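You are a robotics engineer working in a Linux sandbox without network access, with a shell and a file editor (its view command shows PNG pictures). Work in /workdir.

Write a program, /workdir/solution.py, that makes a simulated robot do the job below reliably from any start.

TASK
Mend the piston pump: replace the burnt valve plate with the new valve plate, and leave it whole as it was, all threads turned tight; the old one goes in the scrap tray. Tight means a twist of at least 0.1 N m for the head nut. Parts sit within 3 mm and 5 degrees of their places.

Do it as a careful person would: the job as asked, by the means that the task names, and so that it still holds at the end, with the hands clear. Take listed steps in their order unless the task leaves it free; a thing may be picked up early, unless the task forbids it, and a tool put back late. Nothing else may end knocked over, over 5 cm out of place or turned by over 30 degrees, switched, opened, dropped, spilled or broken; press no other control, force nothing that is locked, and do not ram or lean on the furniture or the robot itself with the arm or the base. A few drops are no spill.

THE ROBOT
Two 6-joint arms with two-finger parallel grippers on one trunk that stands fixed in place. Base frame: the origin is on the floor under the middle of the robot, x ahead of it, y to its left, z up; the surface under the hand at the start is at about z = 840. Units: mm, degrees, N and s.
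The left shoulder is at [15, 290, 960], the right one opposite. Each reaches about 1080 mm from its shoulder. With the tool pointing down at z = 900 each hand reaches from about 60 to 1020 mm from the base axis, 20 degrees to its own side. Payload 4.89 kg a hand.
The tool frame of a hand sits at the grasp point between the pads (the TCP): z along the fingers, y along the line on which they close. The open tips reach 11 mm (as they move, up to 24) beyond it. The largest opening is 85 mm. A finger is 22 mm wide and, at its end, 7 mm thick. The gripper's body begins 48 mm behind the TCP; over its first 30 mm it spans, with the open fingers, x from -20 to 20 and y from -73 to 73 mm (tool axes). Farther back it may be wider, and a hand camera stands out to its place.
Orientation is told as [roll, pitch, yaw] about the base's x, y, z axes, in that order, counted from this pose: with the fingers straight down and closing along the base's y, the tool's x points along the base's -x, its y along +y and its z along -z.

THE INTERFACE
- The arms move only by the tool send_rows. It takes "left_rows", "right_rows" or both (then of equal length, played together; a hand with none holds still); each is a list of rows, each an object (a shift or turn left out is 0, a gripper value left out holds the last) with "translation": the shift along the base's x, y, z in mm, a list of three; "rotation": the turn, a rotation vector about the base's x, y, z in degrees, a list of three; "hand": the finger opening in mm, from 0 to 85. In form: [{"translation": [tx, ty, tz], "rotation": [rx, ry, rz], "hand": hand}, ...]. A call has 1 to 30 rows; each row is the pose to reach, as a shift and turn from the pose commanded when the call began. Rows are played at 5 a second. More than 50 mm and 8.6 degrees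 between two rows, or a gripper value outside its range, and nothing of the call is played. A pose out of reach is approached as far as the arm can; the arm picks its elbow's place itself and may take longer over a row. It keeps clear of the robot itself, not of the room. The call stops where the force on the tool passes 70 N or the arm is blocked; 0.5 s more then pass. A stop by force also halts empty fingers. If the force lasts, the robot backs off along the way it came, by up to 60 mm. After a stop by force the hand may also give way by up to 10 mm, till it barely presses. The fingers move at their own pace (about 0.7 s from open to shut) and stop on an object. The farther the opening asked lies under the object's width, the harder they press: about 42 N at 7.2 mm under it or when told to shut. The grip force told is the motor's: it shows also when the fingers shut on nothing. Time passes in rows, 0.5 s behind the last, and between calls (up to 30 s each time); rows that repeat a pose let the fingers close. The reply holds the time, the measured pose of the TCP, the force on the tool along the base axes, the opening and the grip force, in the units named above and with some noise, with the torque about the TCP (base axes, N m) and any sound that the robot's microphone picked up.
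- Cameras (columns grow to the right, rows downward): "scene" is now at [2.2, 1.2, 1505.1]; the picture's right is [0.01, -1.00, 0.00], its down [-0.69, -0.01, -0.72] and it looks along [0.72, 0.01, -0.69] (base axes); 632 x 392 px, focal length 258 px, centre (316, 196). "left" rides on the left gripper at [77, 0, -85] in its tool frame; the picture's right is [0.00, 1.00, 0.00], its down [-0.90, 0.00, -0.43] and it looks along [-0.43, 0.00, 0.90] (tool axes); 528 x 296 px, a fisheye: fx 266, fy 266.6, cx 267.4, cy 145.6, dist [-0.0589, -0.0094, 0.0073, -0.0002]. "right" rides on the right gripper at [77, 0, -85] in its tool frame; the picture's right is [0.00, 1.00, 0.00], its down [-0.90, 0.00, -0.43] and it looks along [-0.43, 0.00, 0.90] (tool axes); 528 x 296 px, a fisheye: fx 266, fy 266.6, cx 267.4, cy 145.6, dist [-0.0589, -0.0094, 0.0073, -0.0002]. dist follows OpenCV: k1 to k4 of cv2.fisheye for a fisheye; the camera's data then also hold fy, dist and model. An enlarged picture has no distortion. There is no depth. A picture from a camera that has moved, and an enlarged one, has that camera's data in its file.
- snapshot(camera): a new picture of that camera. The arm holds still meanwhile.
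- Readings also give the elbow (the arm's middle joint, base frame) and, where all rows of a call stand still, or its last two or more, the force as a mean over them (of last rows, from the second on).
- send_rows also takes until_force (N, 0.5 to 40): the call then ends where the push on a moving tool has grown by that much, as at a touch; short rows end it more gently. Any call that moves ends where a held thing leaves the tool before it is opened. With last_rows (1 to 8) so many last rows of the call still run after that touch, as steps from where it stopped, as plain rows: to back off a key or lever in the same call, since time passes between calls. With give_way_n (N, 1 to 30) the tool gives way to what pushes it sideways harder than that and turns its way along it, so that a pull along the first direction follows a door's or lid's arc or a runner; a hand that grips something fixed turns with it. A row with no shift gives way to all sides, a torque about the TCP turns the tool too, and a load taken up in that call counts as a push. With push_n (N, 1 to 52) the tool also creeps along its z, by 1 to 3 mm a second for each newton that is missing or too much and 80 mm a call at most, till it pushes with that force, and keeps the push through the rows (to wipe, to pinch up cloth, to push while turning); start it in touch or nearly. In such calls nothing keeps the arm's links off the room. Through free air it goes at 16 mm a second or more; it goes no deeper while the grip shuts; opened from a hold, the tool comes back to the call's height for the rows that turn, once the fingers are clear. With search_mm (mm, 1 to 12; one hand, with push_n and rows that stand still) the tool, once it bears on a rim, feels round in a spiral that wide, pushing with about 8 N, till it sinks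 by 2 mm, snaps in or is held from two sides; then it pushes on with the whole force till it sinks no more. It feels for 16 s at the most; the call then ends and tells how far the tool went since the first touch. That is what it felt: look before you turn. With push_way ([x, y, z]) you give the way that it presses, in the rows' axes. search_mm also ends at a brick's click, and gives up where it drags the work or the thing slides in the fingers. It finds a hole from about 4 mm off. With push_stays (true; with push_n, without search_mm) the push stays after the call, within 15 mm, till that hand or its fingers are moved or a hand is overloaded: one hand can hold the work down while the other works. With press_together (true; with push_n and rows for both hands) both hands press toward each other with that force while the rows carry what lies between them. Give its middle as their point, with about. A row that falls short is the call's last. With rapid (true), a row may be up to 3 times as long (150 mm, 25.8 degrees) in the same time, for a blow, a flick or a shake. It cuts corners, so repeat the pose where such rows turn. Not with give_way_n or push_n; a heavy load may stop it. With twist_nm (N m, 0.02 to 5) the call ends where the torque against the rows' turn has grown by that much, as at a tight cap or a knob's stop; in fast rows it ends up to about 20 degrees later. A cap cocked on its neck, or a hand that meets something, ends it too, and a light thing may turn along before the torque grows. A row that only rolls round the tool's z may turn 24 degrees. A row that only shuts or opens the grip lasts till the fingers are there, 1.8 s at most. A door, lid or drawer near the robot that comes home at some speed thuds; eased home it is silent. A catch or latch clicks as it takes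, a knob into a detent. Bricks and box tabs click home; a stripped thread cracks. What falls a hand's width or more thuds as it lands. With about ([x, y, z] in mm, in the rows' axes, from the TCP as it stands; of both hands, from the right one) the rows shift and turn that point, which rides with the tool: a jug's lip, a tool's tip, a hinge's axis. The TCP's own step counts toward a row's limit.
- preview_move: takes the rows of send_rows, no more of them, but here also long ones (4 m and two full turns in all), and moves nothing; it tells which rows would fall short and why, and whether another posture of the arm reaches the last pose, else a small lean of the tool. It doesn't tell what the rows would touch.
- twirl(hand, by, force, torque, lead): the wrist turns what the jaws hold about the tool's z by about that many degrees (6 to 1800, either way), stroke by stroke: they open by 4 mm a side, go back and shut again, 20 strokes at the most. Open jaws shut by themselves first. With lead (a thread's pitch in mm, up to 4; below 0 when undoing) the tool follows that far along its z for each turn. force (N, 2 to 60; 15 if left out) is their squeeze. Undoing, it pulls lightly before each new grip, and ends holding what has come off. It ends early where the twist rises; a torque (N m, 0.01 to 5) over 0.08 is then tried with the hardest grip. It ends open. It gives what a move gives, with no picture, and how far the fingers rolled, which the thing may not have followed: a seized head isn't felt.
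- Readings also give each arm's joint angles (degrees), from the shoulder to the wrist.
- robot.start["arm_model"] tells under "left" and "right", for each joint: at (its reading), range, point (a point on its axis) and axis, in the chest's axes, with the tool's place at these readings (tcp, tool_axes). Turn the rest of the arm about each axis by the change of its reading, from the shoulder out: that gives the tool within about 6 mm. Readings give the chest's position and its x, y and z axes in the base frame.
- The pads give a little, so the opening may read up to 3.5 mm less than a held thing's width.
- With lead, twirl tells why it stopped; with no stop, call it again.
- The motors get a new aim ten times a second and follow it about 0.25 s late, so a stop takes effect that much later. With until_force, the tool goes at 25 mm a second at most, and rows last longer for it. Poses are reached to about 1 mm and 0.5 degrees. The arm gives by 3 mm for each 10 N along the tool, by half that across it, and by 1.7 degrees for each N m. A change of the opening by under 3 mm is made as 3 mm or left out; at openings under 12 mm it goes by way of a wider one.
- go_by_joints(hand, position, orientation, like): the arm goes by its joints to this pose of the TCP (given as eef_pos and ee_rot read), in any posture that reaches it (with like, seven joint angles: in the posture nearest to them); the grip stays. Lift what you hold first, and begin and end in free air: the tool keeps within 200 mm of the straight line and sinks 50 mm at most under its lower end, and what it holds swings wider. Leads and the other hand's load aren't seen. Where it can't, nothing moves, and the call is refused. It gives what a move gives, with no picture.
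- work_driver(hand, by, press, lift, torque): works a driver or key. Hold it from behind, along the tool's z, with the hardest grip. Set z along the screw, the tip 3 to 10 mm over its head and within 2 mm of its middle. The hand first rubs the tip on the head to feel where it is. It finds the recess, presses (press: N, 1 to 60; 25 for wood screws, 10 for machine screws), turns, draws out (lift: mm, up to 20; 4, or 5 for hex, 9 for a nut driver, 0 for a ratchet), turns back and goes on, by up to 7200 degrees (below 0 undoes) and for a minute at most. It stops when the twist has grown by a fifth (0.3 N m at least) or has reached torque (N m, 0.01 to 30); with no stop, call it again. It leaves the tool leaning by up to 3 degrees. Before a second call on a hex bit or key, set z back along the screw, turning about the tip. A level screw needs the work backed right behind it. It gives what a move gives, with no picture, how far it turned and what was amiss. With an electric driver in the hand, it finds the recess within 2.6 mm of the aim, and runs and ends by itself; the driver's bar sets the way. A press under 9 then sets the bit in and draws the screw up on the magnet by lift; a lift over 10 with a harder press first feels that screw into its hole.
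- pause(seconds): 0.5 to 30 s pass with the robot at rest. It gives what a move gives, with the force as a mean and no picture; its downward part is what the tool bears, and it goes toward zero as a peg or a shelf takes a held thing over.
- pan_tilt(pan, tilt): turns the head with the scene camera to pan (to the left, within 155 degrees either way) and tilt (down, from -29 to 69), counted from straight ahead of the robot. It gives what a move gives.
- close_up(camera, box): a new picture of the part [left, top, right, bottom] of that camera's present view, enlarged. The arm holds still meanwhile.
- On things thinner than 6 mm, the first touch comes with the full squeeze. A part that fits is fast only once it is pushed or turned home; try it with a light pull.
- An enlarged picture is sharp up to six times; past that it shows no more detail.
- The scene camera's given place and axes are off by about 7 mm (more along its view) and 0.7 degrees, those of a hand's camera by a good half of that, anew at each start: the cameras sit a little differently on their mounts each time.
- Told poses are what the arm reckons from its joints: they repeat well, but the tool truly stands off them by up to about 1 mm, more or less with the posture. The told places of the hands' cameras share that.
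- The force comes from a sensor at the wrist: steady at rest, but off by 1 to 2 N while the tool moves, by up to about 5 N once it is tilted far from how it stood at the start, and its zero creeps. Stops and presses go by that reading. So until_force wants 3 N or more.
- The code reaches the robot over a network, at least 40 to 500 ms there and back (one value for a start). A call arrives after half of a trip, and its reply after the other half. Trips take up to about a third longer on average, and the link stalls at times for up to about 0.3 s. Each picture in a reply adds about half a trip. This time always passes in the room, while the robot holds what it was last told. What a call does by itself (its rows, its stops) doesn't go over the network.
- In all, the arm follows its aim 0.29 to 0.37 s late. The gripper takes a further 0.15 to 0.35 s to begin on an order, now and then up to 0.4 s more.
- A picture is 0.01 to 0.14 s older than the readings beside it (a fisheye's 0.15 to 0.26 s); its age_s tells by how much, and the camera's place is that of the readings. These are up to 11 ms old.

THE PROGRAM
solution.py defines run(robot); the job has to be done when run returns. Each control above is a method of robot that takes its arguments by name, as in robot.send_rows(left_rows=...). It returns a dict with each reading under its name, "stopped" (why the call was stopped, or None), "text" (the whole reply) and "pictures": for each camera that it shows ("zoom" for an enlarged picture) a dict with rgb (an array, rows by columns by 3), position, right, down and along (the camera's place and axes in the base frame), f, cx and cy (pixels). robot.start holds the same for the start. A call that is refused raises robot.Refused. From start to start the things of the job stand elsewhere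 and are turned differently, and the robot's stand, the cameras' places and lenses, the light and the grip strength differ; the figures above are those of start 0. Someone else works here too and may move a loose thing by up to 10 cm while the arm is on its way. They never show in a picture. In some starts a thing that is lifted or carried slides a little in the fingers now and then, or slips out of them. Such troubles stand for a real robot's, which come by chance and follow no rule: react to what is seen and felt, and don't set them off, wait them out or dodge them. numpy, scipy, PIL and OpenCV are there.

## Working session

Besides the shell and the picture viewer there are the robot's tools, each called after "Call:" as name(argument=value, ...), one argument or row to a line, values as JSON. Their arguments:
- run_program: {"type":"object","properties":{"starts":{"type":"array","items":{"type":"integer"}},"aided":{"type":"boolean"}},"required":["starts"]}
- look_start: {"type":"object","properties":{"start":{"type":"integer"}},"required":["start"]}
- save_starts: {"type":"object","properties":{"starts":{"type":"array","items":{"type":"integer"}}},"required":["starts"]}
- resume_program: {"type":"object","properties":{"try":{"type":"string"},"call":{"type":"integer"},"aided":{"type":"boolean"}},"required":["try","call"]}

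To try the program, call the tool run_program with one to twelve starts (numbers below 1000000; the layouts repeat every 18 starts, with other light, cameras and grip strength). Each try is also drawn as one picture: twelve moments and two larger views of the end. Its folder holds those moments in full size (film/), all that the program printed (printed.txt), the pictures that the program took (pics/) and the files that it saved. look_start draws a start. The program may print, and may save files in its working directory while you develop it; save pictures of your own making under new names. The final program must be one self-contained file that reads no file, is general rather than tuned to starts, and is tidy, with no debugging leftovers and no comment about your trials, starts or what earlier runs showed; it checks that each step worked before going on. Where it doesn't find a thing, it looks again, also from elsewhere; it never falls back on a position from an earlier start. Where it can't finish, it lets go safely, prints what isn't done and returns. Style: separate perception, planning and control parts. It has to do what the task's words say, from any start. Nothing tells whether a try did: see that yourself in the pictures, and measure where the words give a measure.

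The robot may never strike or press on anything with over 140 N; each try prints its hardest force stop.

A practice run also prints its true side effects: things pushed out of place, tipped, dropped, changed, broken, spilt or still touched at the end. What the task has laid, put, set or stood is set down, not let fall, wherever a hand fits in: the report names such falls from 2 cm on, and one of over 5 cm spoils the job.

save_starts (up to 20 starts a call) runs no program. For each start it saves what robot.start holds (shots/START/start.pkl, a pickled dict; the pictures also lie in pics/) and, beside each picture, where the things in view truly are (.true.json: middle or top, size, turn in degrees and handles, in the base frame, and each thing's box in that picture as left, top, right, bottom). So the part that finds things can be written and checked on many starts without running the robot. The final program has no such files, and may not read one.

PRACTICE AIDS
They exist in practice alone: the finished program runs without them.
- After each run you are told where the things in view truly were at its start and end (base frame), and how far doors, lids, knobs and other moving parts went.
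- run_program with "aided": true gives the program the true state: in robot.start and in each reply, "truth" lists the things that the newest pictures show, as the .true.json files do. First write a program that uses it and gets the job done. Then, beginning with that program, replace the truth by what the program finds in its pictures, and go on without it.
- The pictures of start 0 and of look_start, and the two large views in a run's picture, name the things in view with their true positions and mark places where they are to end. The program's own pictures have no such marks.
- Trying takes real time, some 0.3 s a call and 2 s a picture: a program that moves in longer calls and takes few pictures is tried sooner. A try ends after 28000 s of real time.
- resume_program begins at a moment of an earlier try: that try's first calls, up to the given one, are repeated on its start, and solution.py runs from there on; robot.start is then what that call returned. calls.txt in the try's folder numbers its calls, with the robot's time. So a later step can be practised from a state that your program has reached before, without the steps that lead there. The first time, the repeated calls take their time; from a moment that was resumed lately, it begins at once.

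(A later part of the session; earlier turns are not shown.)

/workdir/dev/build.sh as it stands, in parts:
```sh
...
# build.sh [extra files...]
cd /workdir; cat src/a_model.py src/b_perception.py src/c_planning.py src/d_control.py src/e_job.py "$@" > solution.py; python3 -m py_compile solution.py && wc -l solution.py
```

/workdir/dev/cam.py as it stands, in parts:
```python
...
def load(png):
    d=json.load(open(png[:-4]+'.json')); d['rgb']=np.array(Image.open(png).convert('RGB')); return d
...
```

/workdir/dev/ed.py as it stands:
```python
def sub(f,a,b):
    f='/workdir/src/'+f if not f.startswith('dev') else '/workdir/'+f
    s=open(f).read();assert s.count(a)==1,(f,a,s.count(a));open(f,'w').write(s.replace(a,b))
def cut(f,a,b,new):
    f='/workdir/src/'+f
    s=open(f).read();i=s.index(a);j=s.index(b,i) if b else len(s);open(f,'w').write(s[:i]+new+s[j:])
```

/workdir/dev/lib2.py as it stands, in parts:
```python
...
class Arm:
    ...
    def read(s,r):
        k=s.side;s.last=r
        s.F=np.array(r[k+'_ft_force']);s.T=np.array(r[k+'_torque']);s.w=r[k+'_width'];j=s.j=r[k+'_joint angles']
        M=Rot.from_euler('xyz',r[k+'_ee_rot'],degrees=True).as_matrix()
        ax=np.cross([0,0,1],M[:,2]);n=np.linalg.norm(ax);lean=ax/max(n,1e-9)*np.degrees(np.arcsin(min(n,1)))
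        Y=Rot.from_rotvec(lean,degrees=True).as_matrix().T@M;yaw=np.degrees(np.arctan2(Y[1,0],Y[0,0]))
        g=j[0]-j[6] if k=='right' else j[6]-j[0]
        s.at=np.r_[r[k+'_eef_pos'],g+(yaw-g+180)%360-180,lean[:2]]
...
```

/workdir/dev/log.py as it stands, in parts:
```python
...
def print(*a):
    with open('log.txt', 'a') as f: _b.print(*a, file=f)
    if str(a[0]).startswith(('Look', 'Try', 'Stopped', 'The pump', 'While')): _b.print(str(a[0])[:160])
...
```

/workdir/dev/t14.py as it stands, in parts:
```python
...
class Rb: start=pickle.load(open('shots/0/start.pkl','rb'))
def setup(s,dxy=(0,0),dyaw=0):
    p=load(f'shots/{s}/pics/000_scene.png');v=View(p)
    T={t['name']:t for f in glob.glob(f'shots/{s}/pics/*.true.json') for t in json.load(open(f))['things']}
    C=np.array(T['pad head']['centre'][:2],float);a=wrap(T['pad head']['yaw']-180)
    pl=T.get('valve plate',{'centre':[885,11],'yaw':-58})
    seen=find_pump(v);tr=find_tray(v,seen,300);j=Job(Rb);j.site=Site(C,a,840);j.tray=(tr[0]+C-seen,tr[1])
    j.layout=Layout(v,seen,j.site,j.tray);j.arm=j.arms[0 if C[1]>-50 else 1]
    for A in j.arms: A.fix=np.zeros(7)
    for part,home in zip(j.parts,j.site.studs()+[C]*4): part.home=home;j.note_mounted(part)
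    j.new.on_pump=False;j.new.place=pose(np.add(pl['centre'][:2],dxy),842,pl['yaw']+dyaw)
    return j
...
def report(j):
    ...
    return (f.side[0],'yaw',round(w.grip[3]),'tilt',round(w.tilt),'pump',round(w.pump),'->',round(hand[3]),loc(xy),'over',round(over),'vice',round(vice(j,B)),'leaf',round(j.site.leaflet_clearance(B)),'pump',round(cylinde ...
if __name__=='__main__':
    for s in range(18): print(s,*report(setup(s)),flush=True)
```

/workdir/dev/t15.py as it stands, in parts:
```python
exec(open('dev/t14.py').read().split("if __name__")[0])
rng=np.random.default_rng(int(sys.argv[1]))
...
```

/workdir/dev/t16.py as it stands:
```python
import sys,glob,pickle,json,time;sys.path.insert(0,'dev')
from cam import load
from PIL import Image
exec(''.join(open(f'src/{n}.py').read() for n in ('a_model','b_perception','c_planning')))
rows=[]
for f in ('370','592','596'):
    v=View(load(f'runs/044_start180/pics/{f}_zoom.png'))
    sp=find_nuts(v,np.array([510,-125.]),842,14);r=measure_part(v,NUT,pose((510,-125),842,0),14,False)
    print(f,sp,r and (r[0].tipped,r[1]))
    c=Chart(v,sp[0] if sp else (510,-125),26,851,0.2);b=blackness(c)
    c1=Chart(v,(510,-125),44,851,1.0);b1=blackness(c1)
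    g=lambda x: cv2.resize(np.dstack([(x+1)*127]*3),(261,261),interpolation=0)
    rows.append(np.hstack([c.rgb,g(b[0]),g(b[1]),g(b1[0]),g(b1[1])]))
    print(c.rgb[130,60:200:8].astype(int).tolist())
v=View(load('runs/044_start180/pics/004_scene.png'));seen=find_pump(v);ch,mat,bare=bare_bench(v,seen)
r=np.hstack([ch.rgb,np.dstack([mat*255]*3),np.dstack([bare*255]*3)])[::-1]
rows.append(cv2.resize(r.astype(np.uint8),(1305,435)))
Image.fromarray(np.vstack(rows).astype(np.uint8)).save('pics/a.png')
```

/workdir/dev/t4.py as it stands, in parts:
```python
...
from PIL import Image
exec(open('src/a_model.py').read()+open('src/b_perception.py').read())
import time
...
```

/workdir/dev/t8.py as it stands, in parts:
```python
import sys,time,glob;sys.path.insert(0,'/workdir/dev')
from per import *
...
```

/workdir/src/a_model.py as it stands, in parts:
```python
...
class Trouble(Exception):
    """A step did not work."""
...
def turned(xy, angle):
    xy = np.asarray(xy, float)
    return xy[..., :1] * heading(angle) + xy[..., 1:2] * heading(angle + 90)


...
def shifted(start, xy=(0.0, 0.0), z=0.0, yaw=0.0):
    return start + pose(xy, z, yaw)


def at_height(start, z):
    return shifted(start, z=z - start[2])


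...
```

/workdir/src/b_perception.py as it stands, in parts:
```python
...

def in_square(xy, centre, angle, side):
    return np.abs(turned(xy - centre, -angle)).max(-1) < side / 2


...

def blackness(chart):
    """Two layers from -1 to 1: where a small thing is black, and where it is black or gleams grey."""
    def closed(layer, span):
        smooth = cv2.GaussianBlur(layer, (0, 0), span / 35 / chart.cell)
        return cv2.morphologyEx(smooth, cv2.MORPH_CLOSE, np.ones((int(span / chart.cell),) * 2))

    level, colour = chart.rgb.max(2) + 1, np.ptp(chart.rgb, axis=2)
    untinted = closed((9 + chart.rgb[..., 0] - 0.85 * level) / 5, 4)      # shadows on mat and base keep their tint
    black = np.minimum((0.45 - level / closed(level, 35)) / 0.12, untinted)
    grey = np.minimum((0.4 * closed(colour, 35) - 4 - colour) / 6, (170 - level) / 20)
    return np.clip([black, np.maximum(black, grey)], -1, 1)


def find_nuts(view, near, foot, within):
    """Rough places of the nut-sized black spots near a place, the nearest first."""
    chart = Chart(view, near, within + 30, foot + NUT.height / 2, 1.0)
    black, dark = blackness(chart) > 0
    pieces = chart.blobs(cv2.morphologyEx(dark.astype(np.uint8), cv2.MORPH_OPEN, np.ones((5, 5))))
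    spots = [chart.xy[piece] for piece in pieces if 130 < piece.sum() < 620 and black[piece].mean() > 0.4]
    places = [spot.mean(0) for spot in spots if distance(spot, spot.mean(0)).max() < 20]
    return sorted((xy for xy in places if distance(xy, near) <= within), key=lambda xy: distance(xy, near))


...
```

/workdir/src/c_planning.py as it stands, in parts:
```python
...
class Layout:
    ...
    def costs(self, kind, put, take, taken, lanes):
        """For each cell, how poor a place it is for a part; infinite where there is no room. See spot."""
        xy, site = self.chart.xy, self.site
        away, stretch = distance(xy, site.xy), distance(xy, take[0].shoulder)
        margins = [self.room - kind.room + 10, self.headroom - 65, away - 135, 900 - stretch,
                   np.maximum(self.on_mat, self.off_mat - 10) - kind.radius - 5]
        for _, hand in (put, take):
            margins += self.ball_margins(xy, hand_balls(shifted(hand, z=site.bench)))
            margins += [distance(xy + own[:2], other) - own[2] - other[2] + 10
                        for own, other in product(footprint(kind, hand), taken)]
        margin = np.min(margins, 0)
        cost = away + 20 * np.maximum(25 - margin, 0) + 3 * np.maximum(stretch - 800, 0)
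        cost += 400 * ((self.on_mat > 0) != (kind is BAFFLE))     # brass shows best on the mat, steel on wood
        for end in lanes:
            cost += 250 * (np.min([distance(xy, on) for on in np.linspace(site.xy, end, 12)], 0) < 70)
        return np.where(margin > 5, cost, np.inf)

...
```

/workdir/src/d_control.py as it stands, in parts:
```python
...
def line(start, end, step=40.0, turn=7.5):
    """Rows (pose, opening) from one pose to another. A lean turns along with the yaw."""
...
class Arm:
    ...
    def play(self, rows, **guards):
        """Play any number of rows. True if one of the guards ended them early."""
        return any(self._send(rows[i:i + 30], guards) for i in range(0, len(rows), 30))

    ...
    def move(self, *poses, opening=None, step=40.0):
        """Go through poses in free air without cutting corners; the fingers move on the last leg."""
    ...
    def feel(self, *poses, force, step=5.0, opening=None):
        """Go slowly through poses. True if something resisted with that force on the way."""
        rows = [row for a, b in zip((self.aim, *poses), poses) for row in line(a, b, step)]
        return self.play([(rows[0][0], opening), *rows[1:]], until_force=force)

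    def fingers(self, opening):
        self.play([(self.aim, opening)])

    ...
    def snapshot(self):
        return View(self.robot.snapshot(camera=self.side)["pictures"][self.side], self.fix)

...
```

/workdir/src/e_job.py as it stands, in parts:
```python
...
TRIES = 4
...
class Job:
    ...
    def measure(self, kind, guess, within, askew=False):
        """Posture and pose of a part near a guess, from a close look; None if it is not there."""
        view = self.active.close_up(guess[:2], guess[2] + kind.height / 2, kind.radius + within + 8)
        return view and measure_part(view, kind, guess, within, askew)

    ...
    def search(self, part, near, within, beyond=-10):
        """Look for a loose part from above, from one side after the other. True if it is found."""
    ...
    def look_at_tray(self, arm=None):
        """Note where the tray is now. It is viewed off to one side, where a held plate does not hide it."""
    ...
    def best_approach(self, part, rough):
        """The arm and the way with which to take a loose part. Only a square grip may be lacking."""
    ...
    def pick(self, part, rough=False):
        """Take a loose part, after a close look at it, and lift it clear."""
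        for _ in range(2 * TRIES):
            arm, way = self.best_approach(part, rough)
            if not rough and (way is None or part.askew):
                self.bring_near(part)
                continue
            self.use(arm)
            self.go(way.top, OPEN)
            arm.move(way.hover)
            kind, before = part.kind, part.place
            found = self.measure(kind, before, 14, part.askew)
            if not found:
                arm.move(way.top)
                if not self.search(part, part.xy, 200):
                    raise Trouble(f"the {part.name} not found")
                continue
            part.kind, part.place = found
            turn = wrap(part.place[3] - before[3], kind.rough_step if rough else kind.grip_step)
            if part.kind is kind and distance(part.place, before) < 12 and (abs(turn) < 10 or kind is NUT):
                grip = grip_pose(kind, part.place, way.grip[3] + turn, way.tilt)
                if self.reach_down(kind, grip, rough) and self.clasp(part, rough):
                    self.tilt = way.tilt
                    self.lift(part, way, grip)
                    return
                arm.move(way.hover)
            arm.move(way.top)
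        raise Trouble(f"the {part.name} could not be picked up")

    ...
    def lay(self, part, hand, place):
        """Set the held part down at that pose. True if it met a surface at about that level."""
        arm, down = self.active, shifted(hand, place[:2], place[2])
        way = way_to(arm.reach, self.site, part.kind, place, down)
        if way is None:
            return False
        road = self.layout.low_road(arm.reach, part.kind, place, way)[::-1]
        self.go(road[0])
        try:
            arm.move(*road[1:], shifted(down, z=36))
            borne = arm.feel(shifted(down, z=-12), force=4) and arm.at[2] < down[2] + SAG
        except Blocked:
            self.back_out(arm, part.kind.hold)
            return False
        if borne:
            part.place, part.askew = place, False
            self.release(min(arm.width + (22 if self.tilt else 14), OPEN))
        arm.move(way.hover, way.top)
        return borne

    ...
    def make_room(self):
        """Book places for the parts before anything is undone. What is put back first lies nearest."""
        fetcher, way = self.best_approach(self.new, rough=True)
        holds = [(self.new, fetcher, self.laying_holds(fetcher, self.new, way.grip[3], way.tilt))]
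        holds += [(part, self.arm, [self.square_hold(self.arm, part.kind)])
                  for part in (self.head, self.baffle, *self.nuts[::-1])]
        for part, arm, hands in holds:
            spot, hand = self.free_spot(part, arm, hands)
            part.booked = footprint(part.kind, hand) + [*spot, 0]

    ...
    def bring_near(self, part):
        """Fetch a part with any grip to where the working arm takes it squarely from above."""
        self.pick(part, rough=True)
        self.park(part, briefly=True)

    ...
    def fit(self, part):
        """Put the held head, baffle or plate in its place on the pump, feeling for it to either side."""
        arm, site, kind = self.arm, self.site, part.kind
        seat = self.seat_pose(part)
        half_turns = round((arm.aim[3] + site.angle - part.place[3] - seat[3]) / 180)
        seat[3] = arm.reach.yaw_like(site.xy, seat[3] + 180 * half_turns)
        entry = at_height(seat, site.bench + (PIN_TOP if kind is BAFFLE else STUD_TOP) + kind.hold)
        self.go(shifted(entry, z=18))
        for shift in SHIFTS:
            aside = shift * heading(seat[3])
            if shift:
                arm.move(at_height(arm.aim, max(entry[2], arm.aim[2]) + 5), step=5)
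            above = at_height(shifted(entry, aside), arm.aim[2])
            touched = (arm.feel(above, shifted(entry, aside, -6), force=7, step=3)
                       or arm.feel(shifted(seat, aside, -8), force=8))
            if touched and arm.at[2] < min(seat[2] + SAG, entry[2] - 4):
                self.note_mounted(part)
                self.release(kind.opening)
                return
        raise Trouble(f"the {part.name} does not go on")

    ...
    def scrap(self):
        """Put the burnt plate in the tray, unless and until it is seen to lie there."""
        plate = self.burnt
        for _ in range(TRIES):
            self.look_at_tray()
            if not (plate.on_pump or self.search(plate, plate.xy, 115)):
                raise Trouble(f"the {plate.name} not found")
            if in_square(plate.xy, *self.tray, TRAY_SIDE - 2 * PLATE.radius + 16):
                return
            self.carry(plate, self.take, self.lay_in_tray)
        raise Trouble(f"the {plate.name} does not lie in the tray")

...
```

```bash
cd /workdir; python3 - <<'E'
for r in ('044_start188','045_start188'):
    L=[l.split() for l in open(f'runs/{r}/calls.txt')];t=[float(l[1]) for l in L]
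    print(r,' '.join(f'{L[i][0]}:{t[i]-t[i-1]:.1f}' for i in range(26,122) if not 7.5<t[i]-t[i-1]<10))
E
grep "lay<park\|lift_off" runs/045_start188/log.txt | cut -c1-140 | head -28;  grep -B12 -m1 "scrap tray', .542.0, 76" runs/045_start182/log.txt | cut -c1-140
```

```text
044_start188 27:0.1 29:6.6 30:1.8 31:1.6 32:3.6 40:1.4 41:4.5 42:4.1 43:2.8 44:1.8 45:2.4 46:6.4 47:1.7 48:1.6 49:3.6 57:1.4 58:4.1 59:3.5 60:2.8 61:1.8 62:2.3 63:5.8 64:1.8 65:1.8 66:3.6 74:1.3 75:4.2 76:4.2 77:2.7 78:2.0 79:2.9 80:4.8 81:3.0 82:1.8 83:2.3 84:6.8 85:1.8 86:1.4 87:3.6 95:1.4 96:4.3 97:4.0 98:2.7 99:1.8 100:2.4 101:4.5 102:2.4 103:2.0 104:3.0 105:4.5 106:3.4 107:2.6 108:2.0 109:2.1 110:4.0 111:3.4 112:2.2 113:2.1 114:3.0 115:3.1 116:2.6 117:1.8 118:2.4 119:3.6 120:0.1 121:3.3 122:3.7
045_start188 27:0.1 28:7.3 29:6.7 30:1.8 31:1.4 32:3.6 40:1.4 41:6.0 42:3.7 43:2.8 44:1.8 45:2.3 46:6.5 47:1.8 48:1.3 49:3.6 57:1.4 58:4.9 59:3.2 60:2.7 61:1.8 62:2.4 63:6.6 64:1.8 65:1.4 66:3.6 74:1.4 75:4.8 76:3.4 77:2.8 78:1.7 79:2.4 80:6.4 81:1.9 82:1.5 83:3.6 91:1.3 92:5.2 93:3.0 94:2.7 95:1.7 96:2.4 97:4.7 98:2.4 99:1.6 100:3.6 101:3.9 102:3.9 103:2.4 104:2.2 105:2.1 106:4.7 107:4.2 108:2.2 109:2.2 110:3.0 111:2.9 112:2.6 113:2.0 114:2.3 115:3.7 116:0.2 117:3.2 118:3.8 119:1.4 120:2.8 121:2.8 122:2.8
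42 142.5 r move<lay<park 14 [430.8, -430.1, 908.5] [-0.2, 0.0, 14.3] F [0.0, 1.1, 0.2] Tz 0.0 w 12.8 45   real 140
43 145.3 r feel<lay<park 10 [431.2, -430.3, 869.3] [-0.2, 0.0, 14.3] F [0.5, 0.6, 0.2] Tz 0.0 w 12.8 45 TOUCH  real 143
44 147.1 r release<lay<park 3 [430.8, -430.2, 891.7] [-0.2, 0.0, 14.3] F [-0.1, 0.8, -0.9] Tz -0.03 w 27.2 0   real 144
45 149.4 r move<lay<park 8 [430.0, -430.0, 1076.3] [-0.2, -0.1, 14.3] F [-0.1, -0.1, -0.4] Tz 0.0 w 27.2 0   real 145
59 228.4 r move<lay<park 12 [490.8, -450.3, 908.1] [0.1, -0.1, 14.2] F [0.6, -0.3, -1.0] Tz 0.02 w 12.8 45   real 229
60 231.1 r feel<lay<park 10 [491.4, -450.4, 868.9] [0.1, -0.1, 14.2] F [0.2, 0.6, 0.6] Tz 0.0 w 12.8 45 TOUCH  real 232
61 232.9 r release<lay<park 3 [490.6, -450.5, 890.9] [0.1, -0.1, 14.2] F [0.5, 0.3, -0.1] Tz -0.03 w 27.2 0   real 234
62 235.3 r move<lay<park 8 [490.3, -450.4, 1075.6] [0.1, -0.1, 14.2] F [0.6, -1.0, -1.0] Tz 0.0 w 27.2 0   real 235
76 314.1 r move<lay<park 13 [475.3, -385.5, 908.6] [0.1, 0.0, 13.9] F [-0.2, 0.2, -0.5] Tz -0.02 w 12.8 45   real 315
77 316.9 r feel<lay<park 10 [475.8, -385.7, 869.0] [0.1, 0.1, 13.9] F [0.5, 0.0, -0.5] Tz 0.0 w 12.8 44 TOUCH  real 318
78 318.6 r release<lay<park 3 [475.4, -385.6, 890.9] [0.1, 0.1, 13.9] F [0.5, -0.8, -0.4] Tz -0.01 w 27.2 0   real 319
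79 321.0 r move<lay<park 8 [475.2, -385.2, 1076.4] [0.0, -0.2, 14.4] F [-0.2, -0.3, -0.7] Tz -0.02 w 27.2 0   real 320
93 400.7 r move<lay<park 11 [536.2, -406.1, 908.5] [-0.1, 0.0, 14.0] F [0.1, -0.4, -0.9] Tz 0.01 w 12.8 45   real 404
94 403.4 r feel<lay<park 10 [535.1, -405.9, 868.9] [-0.1, 0.0, 14.0] F [0.2, -0.7, 0.5] Tz 0.01 w 12.8 45 TOUCH  real 407
95 405.1 r release<lay<park 3 [535.3, -406.0, 890.2] [-0.1, 0.0, 14.0] F [-0.5, -1.1, -0.7] Tz -0.02 w 27.2 0   real 408
96 407.5 r move<lay<park 8 [535.0, -405.6, 1076.5] [-0.1, 0.0, 14.0] F [-0.3, -1.0, -1.1] Tz -0.01 w 27.2 0   real 409
98 414.6 r feel<reach_down<lift_off 8 [776.1, -100.4, 1032.6] [-0.1, 0.0, 90.0] F [-0.1, -0.6, -0.1] Tz 0.01 w 42.0 0   real 413
99 416.2 r fingers<clasp<lift_off 1 [776.1, -100.4, 1032.6] [0.0, 0.0, 90.0] F [-0.8, -1.9, -0.2] Tz 0.02 w 26.0 44   real 416
100 419.8 r feel<lift_off<take 10 [775.3, -101.6, 1078.0] [0.0, 0.0, 90.0] F [-0.2, -1.0, -6.6] Tz -0.02 w 26.0 44   real 420
102 427.6 r move<lay<park 16 [375.5, -305.7, 937.1] [0.0, 0.0, 14.1] F [-0.3, -0.4, -6.5] Tz 0.02 w 26.0 45   real 427
103 430.0 r feel<lay<park 10 [375.1, -306.0, 907.1] [0.0, 0.0, 14.1] F [-0.1, -1.2, -6.4] Tz 0.0 w 26.0 45 TOUCH  real 429
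104 432.2 r release<lay<park 4 [375.2, -306.0, 939.0] [0.0, 0.0, 14.1] F [-0.5, -0.7, -0.4] Tz -0.04 w 40.4 0   real 431
105 434.3 r move<lay<park 7 [374.8, -306.1, 1104.6] [0.0, -0.1, 14.1] F [0.3, -0.8, -1.0] Tz -0.02 w 40.4 0   real 432
107 443.2 r feel<reach_down<lift_off 13 [775.9, -100.2, 1010.4] [0.0, 0.1, 0.0] F [0.0, -1.3, -0.5] Tz 0.0 w 54.5 0   real 437
108 445.4 r fingers<clasp<lift_off 1 [775.9, -100.1, 1010.3] [0.0, 0.1, 0.0] F [-0.2, -1.0, -0.7] Tz 0.0 w 41.6 44   real 439
109 447.6 r feel<lift_off<take 7 [776.0, -100.0, 1041.2] [0.0, 0.1, 0.0] F [-0.5, -0.3, -1.7] Tz -0.01 w 41.6 44   real 441
111 453.5 r move<lay<park 11 [575.5, -160.4, 901.3] [0.0, 0.0, 14.5] F [0.0, -0.4, -1.0] Tz -0.01 w 41.6 43   real 448
112 456.1 r feel<lay<park 10 [575.7, -160.3, 865.1] [0.0, 0.0, 14.6] F [0.4, -0.6, 0.7] Tz 0.01 w 41.6 44 TOUCH  real 450
110 451.5 l move<travel<go 10 [584.1, -25.1, 1066.2] [0.2, 0.1, -22.5] F [1.2, -0.3, -0.3] Tz -0.01 w 41.8 35   real 456
111 454.8 l move<lay<park 12 [505.3, -39.8, 902.0] [0.2, 0.0, -22.5] F [0.7, 0.1, 0.1] Tz 0.0 w 41.8 36   real 459
112 457.5 l feel<lay<park 10 [505.6, -39.6, 865.3] [-0.2, 0.0, -22.5] F [1.1, 0.0, 1.1] Tz 0.0 w 41.8 35 TOUCH  real 462
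113 459.4 l release<lay<park 3 [505.3, -39.5, 889.1] [-0.2, -0.1, -22.5] F [0.6, -0.7, -0.1] Tz -0.01 w 56.2 0   real 464
114 461.9 l move<lay<park 8 [505.0, -39.4, 1067.1] [-0.2, -0.1, -22.5] F [0.3, -0.5, -0.1] Tz -0.02 w 56.2 0   real 465
      T ['valve plate', [896.0, -17.0, 857.0], 178.0, 0, [842.0, 873.0]]
      T ['pad head', [376.0, -160.0, 868.0], -112.0, 0, [840.0, 896.0]]
      T ['head nut', [600.0, -150.0, 849.0], -82.0, 0, [840.0, 858.0]]
      T ['head nut', [341.0, -280.0, 849.0], -82.0, 0, [840.0, 858.0]]
      T ['head nut', [295.0, -244.0, 849.0], -142.0, 0, [840.0, 858.0]]
      T ['head nut', [380.0, -379.0, 849.0], -82.0, 0, [840.0, 858.0]]
      T ['burnt valve plate', [725.0, 0.0, 983.0], -180.0, 0, [968.0, 999.0]]
      T ['scrap tray', [542.0, 76.0, 856.0], 180.0, 0, [842.0, 870.0]]
```

```bash
cd /workdir; cat > solution.py <<'E'
def run(robot):
    print(robot.start['stopped'], {k: v for k, v in robot.start.items() if k.startswith('right')})
    r = robot.snapshot(camera='right')
    print([(t['name'], t.get('centre'), t.get('tilt')) for t in r.get('truth', [])])
    robot.snapshot(camera='scene')
E
```

```text
(no output)
```

Call:
resume_program(
  try="044_start188",
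  call=77,
  aided=true,
)

```text
start 188: the program ran to its end; ended at 314 s after 2 calls; force stops 1, the hardest at 70 N; side effects: ve nut is still touched; picture: runs/046_start188/film.png
truly, at the start (base frame, mm): valve plate middle [787.0, 34.0, 857.0], turned -3.0 degrees; pad head middle [775.0, -100.0, 1000.0], turned 180.0 degrees; head nut middle [747.0, -134.0, 1015.0], turned 180.0 degrees; head nut middle [803.0, -134.0, 1015.0], turned 180.0 degrees; head nut middle [809.0, -72.0, 1015.0], turned 180.0 degrees; head nut middle [741.0, -72.0, 1015.0], turned 180.0 degrees; burnt valve plate middle [775.0, -100.0, 983.0], turned 180.0 degrees; scrap top [592.0, -25.0, 846.0], turned 180.0 degrees; vice jaw middle [310.0, -90.0, 910.0], slid to 0.0 (shut 0.0, open 80.0); piston pump leaflet middle [764.0, -351.0, 947.0], turned -170.0 degrees
truly, at the end (base frame, mm): valve plate middle [787.0, 34.0, 857.0], turned -3.0 degrees; pad head middle [775.0, -100.0, 1000.0], turned 180.0 degrees; head nut middle [803.0, -134.0, 1015.0], turned 180.0 degrees; head nut middle [371.0, -275.0, 849.0], turned -106.0 degrees; head nut middle [411.0, -345.0, 849.0], turned -106.0 degrees; burnt valve plate middle [775.0, -100.0, 983.0], turned 180.0 degrees; scrap top [592.0, -25.0, 846.0], turned 180.0 degrees; vice jaw middle [310.0, -90.0, 910.0], slid to 0.0 (shut 0.0, open 80.0); vice screw bar middle [235.0, -90.0, 886.0], turned to 0.0 degrees (shut 0.0, open 200.0); piston pump leaflet middle [764.0, -351.0, 947.0], turned -170.0 degrees; scrap tray middle [592.0, -25.0, 856.0], turned 180.0 degrees
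truly, parts that move: vice jaw slides from 0 (shut) to 80 (open) mm: 0 at the start, 0 to 0 on the way, 0 at the end; spare ring pliers grip turns from 0 (shut) to 9 (open) degrees: -0 at the start, -0 to -0 on the way, -0 at the end; vice screw bar turns from 0 (shut) to 200 (open) degrees: 0 at the start, 0 to 0 on the way, 0 at the end
stopped in row 10 (right hand): the force on the tool passed its limit at 70 N (the readings are from after the stop); the commanded pose is now the measured one {'right_eef_pos': [411.3, -345.2, 866.8], 'right_ee_rot': [0.1, -0.1, 14.0], 'right_ft_force': [0.4, 0.7, -1.0], 'right_torque': [-0.11, 0.06, 0.01], 'right_width': 12.8, 'right_grip_force': 45.1, 'right_joint angles': [-10.0, -6.5, 0.0, 140.7, 134.2, 89.9, -24.0], 'right_elbow': [13.9, -405.0, 1382.1], "right joints allow a turn about the tool's z of": [200.0, -150.0]}
[('valve plate', [787.0, 34.0, 857.0], 0), ('pad head', [775.0, -100.0, 1000.0], 0), ('head nut', [803.0, -134.0, 1015.0], 0), ('head nut', [371.0, -275.0, 849.0], 0), ('head nut', [411.0, -345.0, 849.0], 0), ('burnt valve plate', [775.0, -100.0, 983.0], 0), ('scrap', None, None), ('vice jaw', [310.0, -90.0, 910.0], None), ('vice screw bar', [235.0, -90.0, 886.0], None), ('piston pump leaflet', [764.0, -351.0, 947.0], 0), ('scrap tray', [592.0, -25.0, 856.0], 0)]
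```

```bash
cd /workdir; grep -c set_down src/*.py; python3 - <<'E'
import sys; sys.path.insert(0,'/workdir/dev')
from ed import *
sub('d_control.py','''    def fingers(self, opening):''','''    def set_down(self, target, beyond, force):
        """Feel down to a pose and a little beyond it, slowing for the touch. True if there was one."""
        near = at_height(target, min(self.aim[2], target[2] + 8))
        return self.play(line(self.aim, near, 5) + line(near, shifted(target, z=-beyond), 2), until_force=force)

    def fingers(self, opening):''')
sub('e_job.py','''arm.feel(shifted(down, z=-12), force=4) and''','''arm.set_down(down, 12, force=4) and''')
sub('e_job.py','''or arm.feel(shifted(seat, aside, -8), force=8))''','''or arm.set_down(shifted(seat, aside), 8, force=8))''')
sub('e_job.py','''        for _ in range(2 * TRIES):
            arm, way = self.best_approach(part, rough)
            if not rough and (way is None or part.askew):
                self.bring_near(part)
                continue
''','''        just_found = None
        for _ in range(2 * TRIES):
            from_above, just_found = just_found, None
            arm, way = self.best_approach(part, rough)
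            if not rough and (way is None or part.askew):
                self.bring_near(part)
                continue
''')
sub('e_job.py','''            found = self.measure(kind, before, 14, part.askew)
            if not found:
                arm.move(way.top)
                if not self.search(part, part.xy, 200):
                    raise Trouble(f"the {part.name} not found")
                continue
''','''            found = self.measure(kind, before, 14, part.askew) or from_above
            if not found:
                arm.move(way.top)
                if not self.search(part, part.xy, 200):
                    raise Trouble(f"the {part.name} not found")
                just_found = part.kind, part.place
                continue
''')
sub('e_job.py','''        fetcher, way = self.best_approach(self.new, rough=True)
''','''        self.look_at_tray()
        fetcher, way = self.best_approach(self.new, rough=True)
''')
sub('b_perception.py','''def in_square(xy, centre, angle, side):
    return np.abs(turned(xy - centre, -angle)).max(-1) < side / 2
''','''def beside_square(xy, centre, angle, side):
    return np.abs(turned(xy - centre, -angle)).max(-1) - side / 2


def in_square(xy, centre, angle, side):
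    return beside_square(xy, centre, angle, side) < 0
''')
sub('c_planning.py','''                   np.maximum(self.on_mat, self.off_mat - 10) - kind.radius - 5]''','''                   np.maximum(self.on_mat, self.off_mat - 10) - kind.radius - 5,
                   beside_square(xy, *self.tray, TRAY_SIDE) - kind.opening / 2 - 20]''')
cut('b_perception.py','def blackness(','def find_nuts(','''def blackness(chart):
    """Two layers from -1 to 1: where a small thing is black, and where it is black or gleams grey."""
    def closed(layer, span):
        smooth = cv2.GaussianBlur(layer, (0, 0), span / 35 / chart.cell)
        return cv2.morphologyEx(smooth, cv2.MORPH_CLOSE, np.ones((int(span / chart.cell),) * 2))

    rgb = cv2.GaussianBlur(chart.rgb, (0, 0), 0.2 / chart.cell) + 1
    level = rgb.max(2)
    ground, tint = closed(level, 35), level[..., None] - rgb
    untinted = closed((8 + rgb[..., 0] - 0.85 * level) / 5, 4)      # shadows on mat and base keep their tint
    black = np.minimum((0.45 - level / ground) / 0.12, untinted)
    faded = (0.55 * closed(tint, 35) / ground[..., None] - tint / level[..., None]).max(2)
    grey = np.min([(faded - 0.06) / 0.06, (0.32 - tint.max(2) / level) / 0.06, (170 - level) / 20], 0)
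    return np.clip([black, np.maximum(black, grey)], -1, 1)


''')
sub('dev/t14.py','def setup(s,dxy=(0,0),dyaw=0):\n    p=load(f\'shots/{s}/pics/000_scene.png\')','Job.look_at_tray=lambda j: None\ndef setup(s,dxy=(0,0),dyaw=0,pic=None):\n    p=load(pic or f\'shots/{s}/pics/000_scene.png\')')
sub('dev/t14.py',"    for A in j.arms: A.fix","    j.tray=j.layout.tray=(C+turned((-183,75),a),a)\n    for A in j.arms: A.fix")
E
cat > dev/t17.py <<'E'
exec(open('dev/t14.py').read().split("if __name__")[0])
for f in sorted(glob.glob('runs/0*/pics/004_scene.png')):
    s=int(f.split('start')[1].split('/')[0])
    if f>'runs/039' and f[5:8] not in ('041','042','043','046'): print(s,*(lambda r:[r] if isinstance(r,str) else (r[9],r[-2]))(report(setup(s%18,pic=f))),flush=True)
E
python3 dev/t17.py; python3 dev/t16.py | cut -c1-200 | grep -v '^\[\['
```

```text
src/a_model.py:0
src/b_perception.py:0
src/c_planning.py:0
src/d_control.py:0
src/e_job.py:0
12 [-250, -180] [[-310, -375], [-190, -55], [-215, -265], [-355, -210], [-340, -160], [-325, -255]]
16 [-125, -195] [[-285, -195], [-210, -60], [-360, -330], [-310, -380], [-300, -315], [-240, -305]]
17 [-240, -200] [[-400, -170], [-190, -65], [-320, -345], [-240, -305], [-360, -295], [-300, -285]]
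9 [-190, -210] [[-365, -165], [-150, -60], [-350, -275], [-130, -140], [-300, -330], [-240, -305]]
180 [-175, -200] [[-350, -170], [-250, -305], [-245, -135], [-350, -285], [-310, -390], [-345, -345]]
183 [-140, -185] [[-310, -175], [-270, -335], [-225, -260], [-310, -410], [-350, -360], [-350, -290]]
185 [-315, -160] [[-270, -345], [-145, -60], [-365, -305], [-370, -375], [-350, -255], [-200, -230]]
186 [-285, -180] [[-310, -385], [-140, -65], [-220, -55], [-380, -170], [-220, -250], [-350, -270]]
188 [-245, -215] [[-305, -350], [-190, -65], [-405, -175], [-280, -115], [-365, -245], [-345, -180]]
370 [array([ 509.08637874, -124.3820598 ])] (0.0, array([ 509.47488698, -124.45315562,  842.        ,   75.13857226,
          0.        ,    0.        ]))
592 [array([ 509.22801303, -124.5504886 ])] (0.0, array([ 509.69542546, -124.66506225,  842.        ,   14.52365681,
          0.        ,    0.        ]))
596 [array([ 507.59274194, -123.43951613])] (0.0, array([ 507.97053986, -123.55007694,  842.        ,   11.77824778,
          0.        ,    0.        ]))
```

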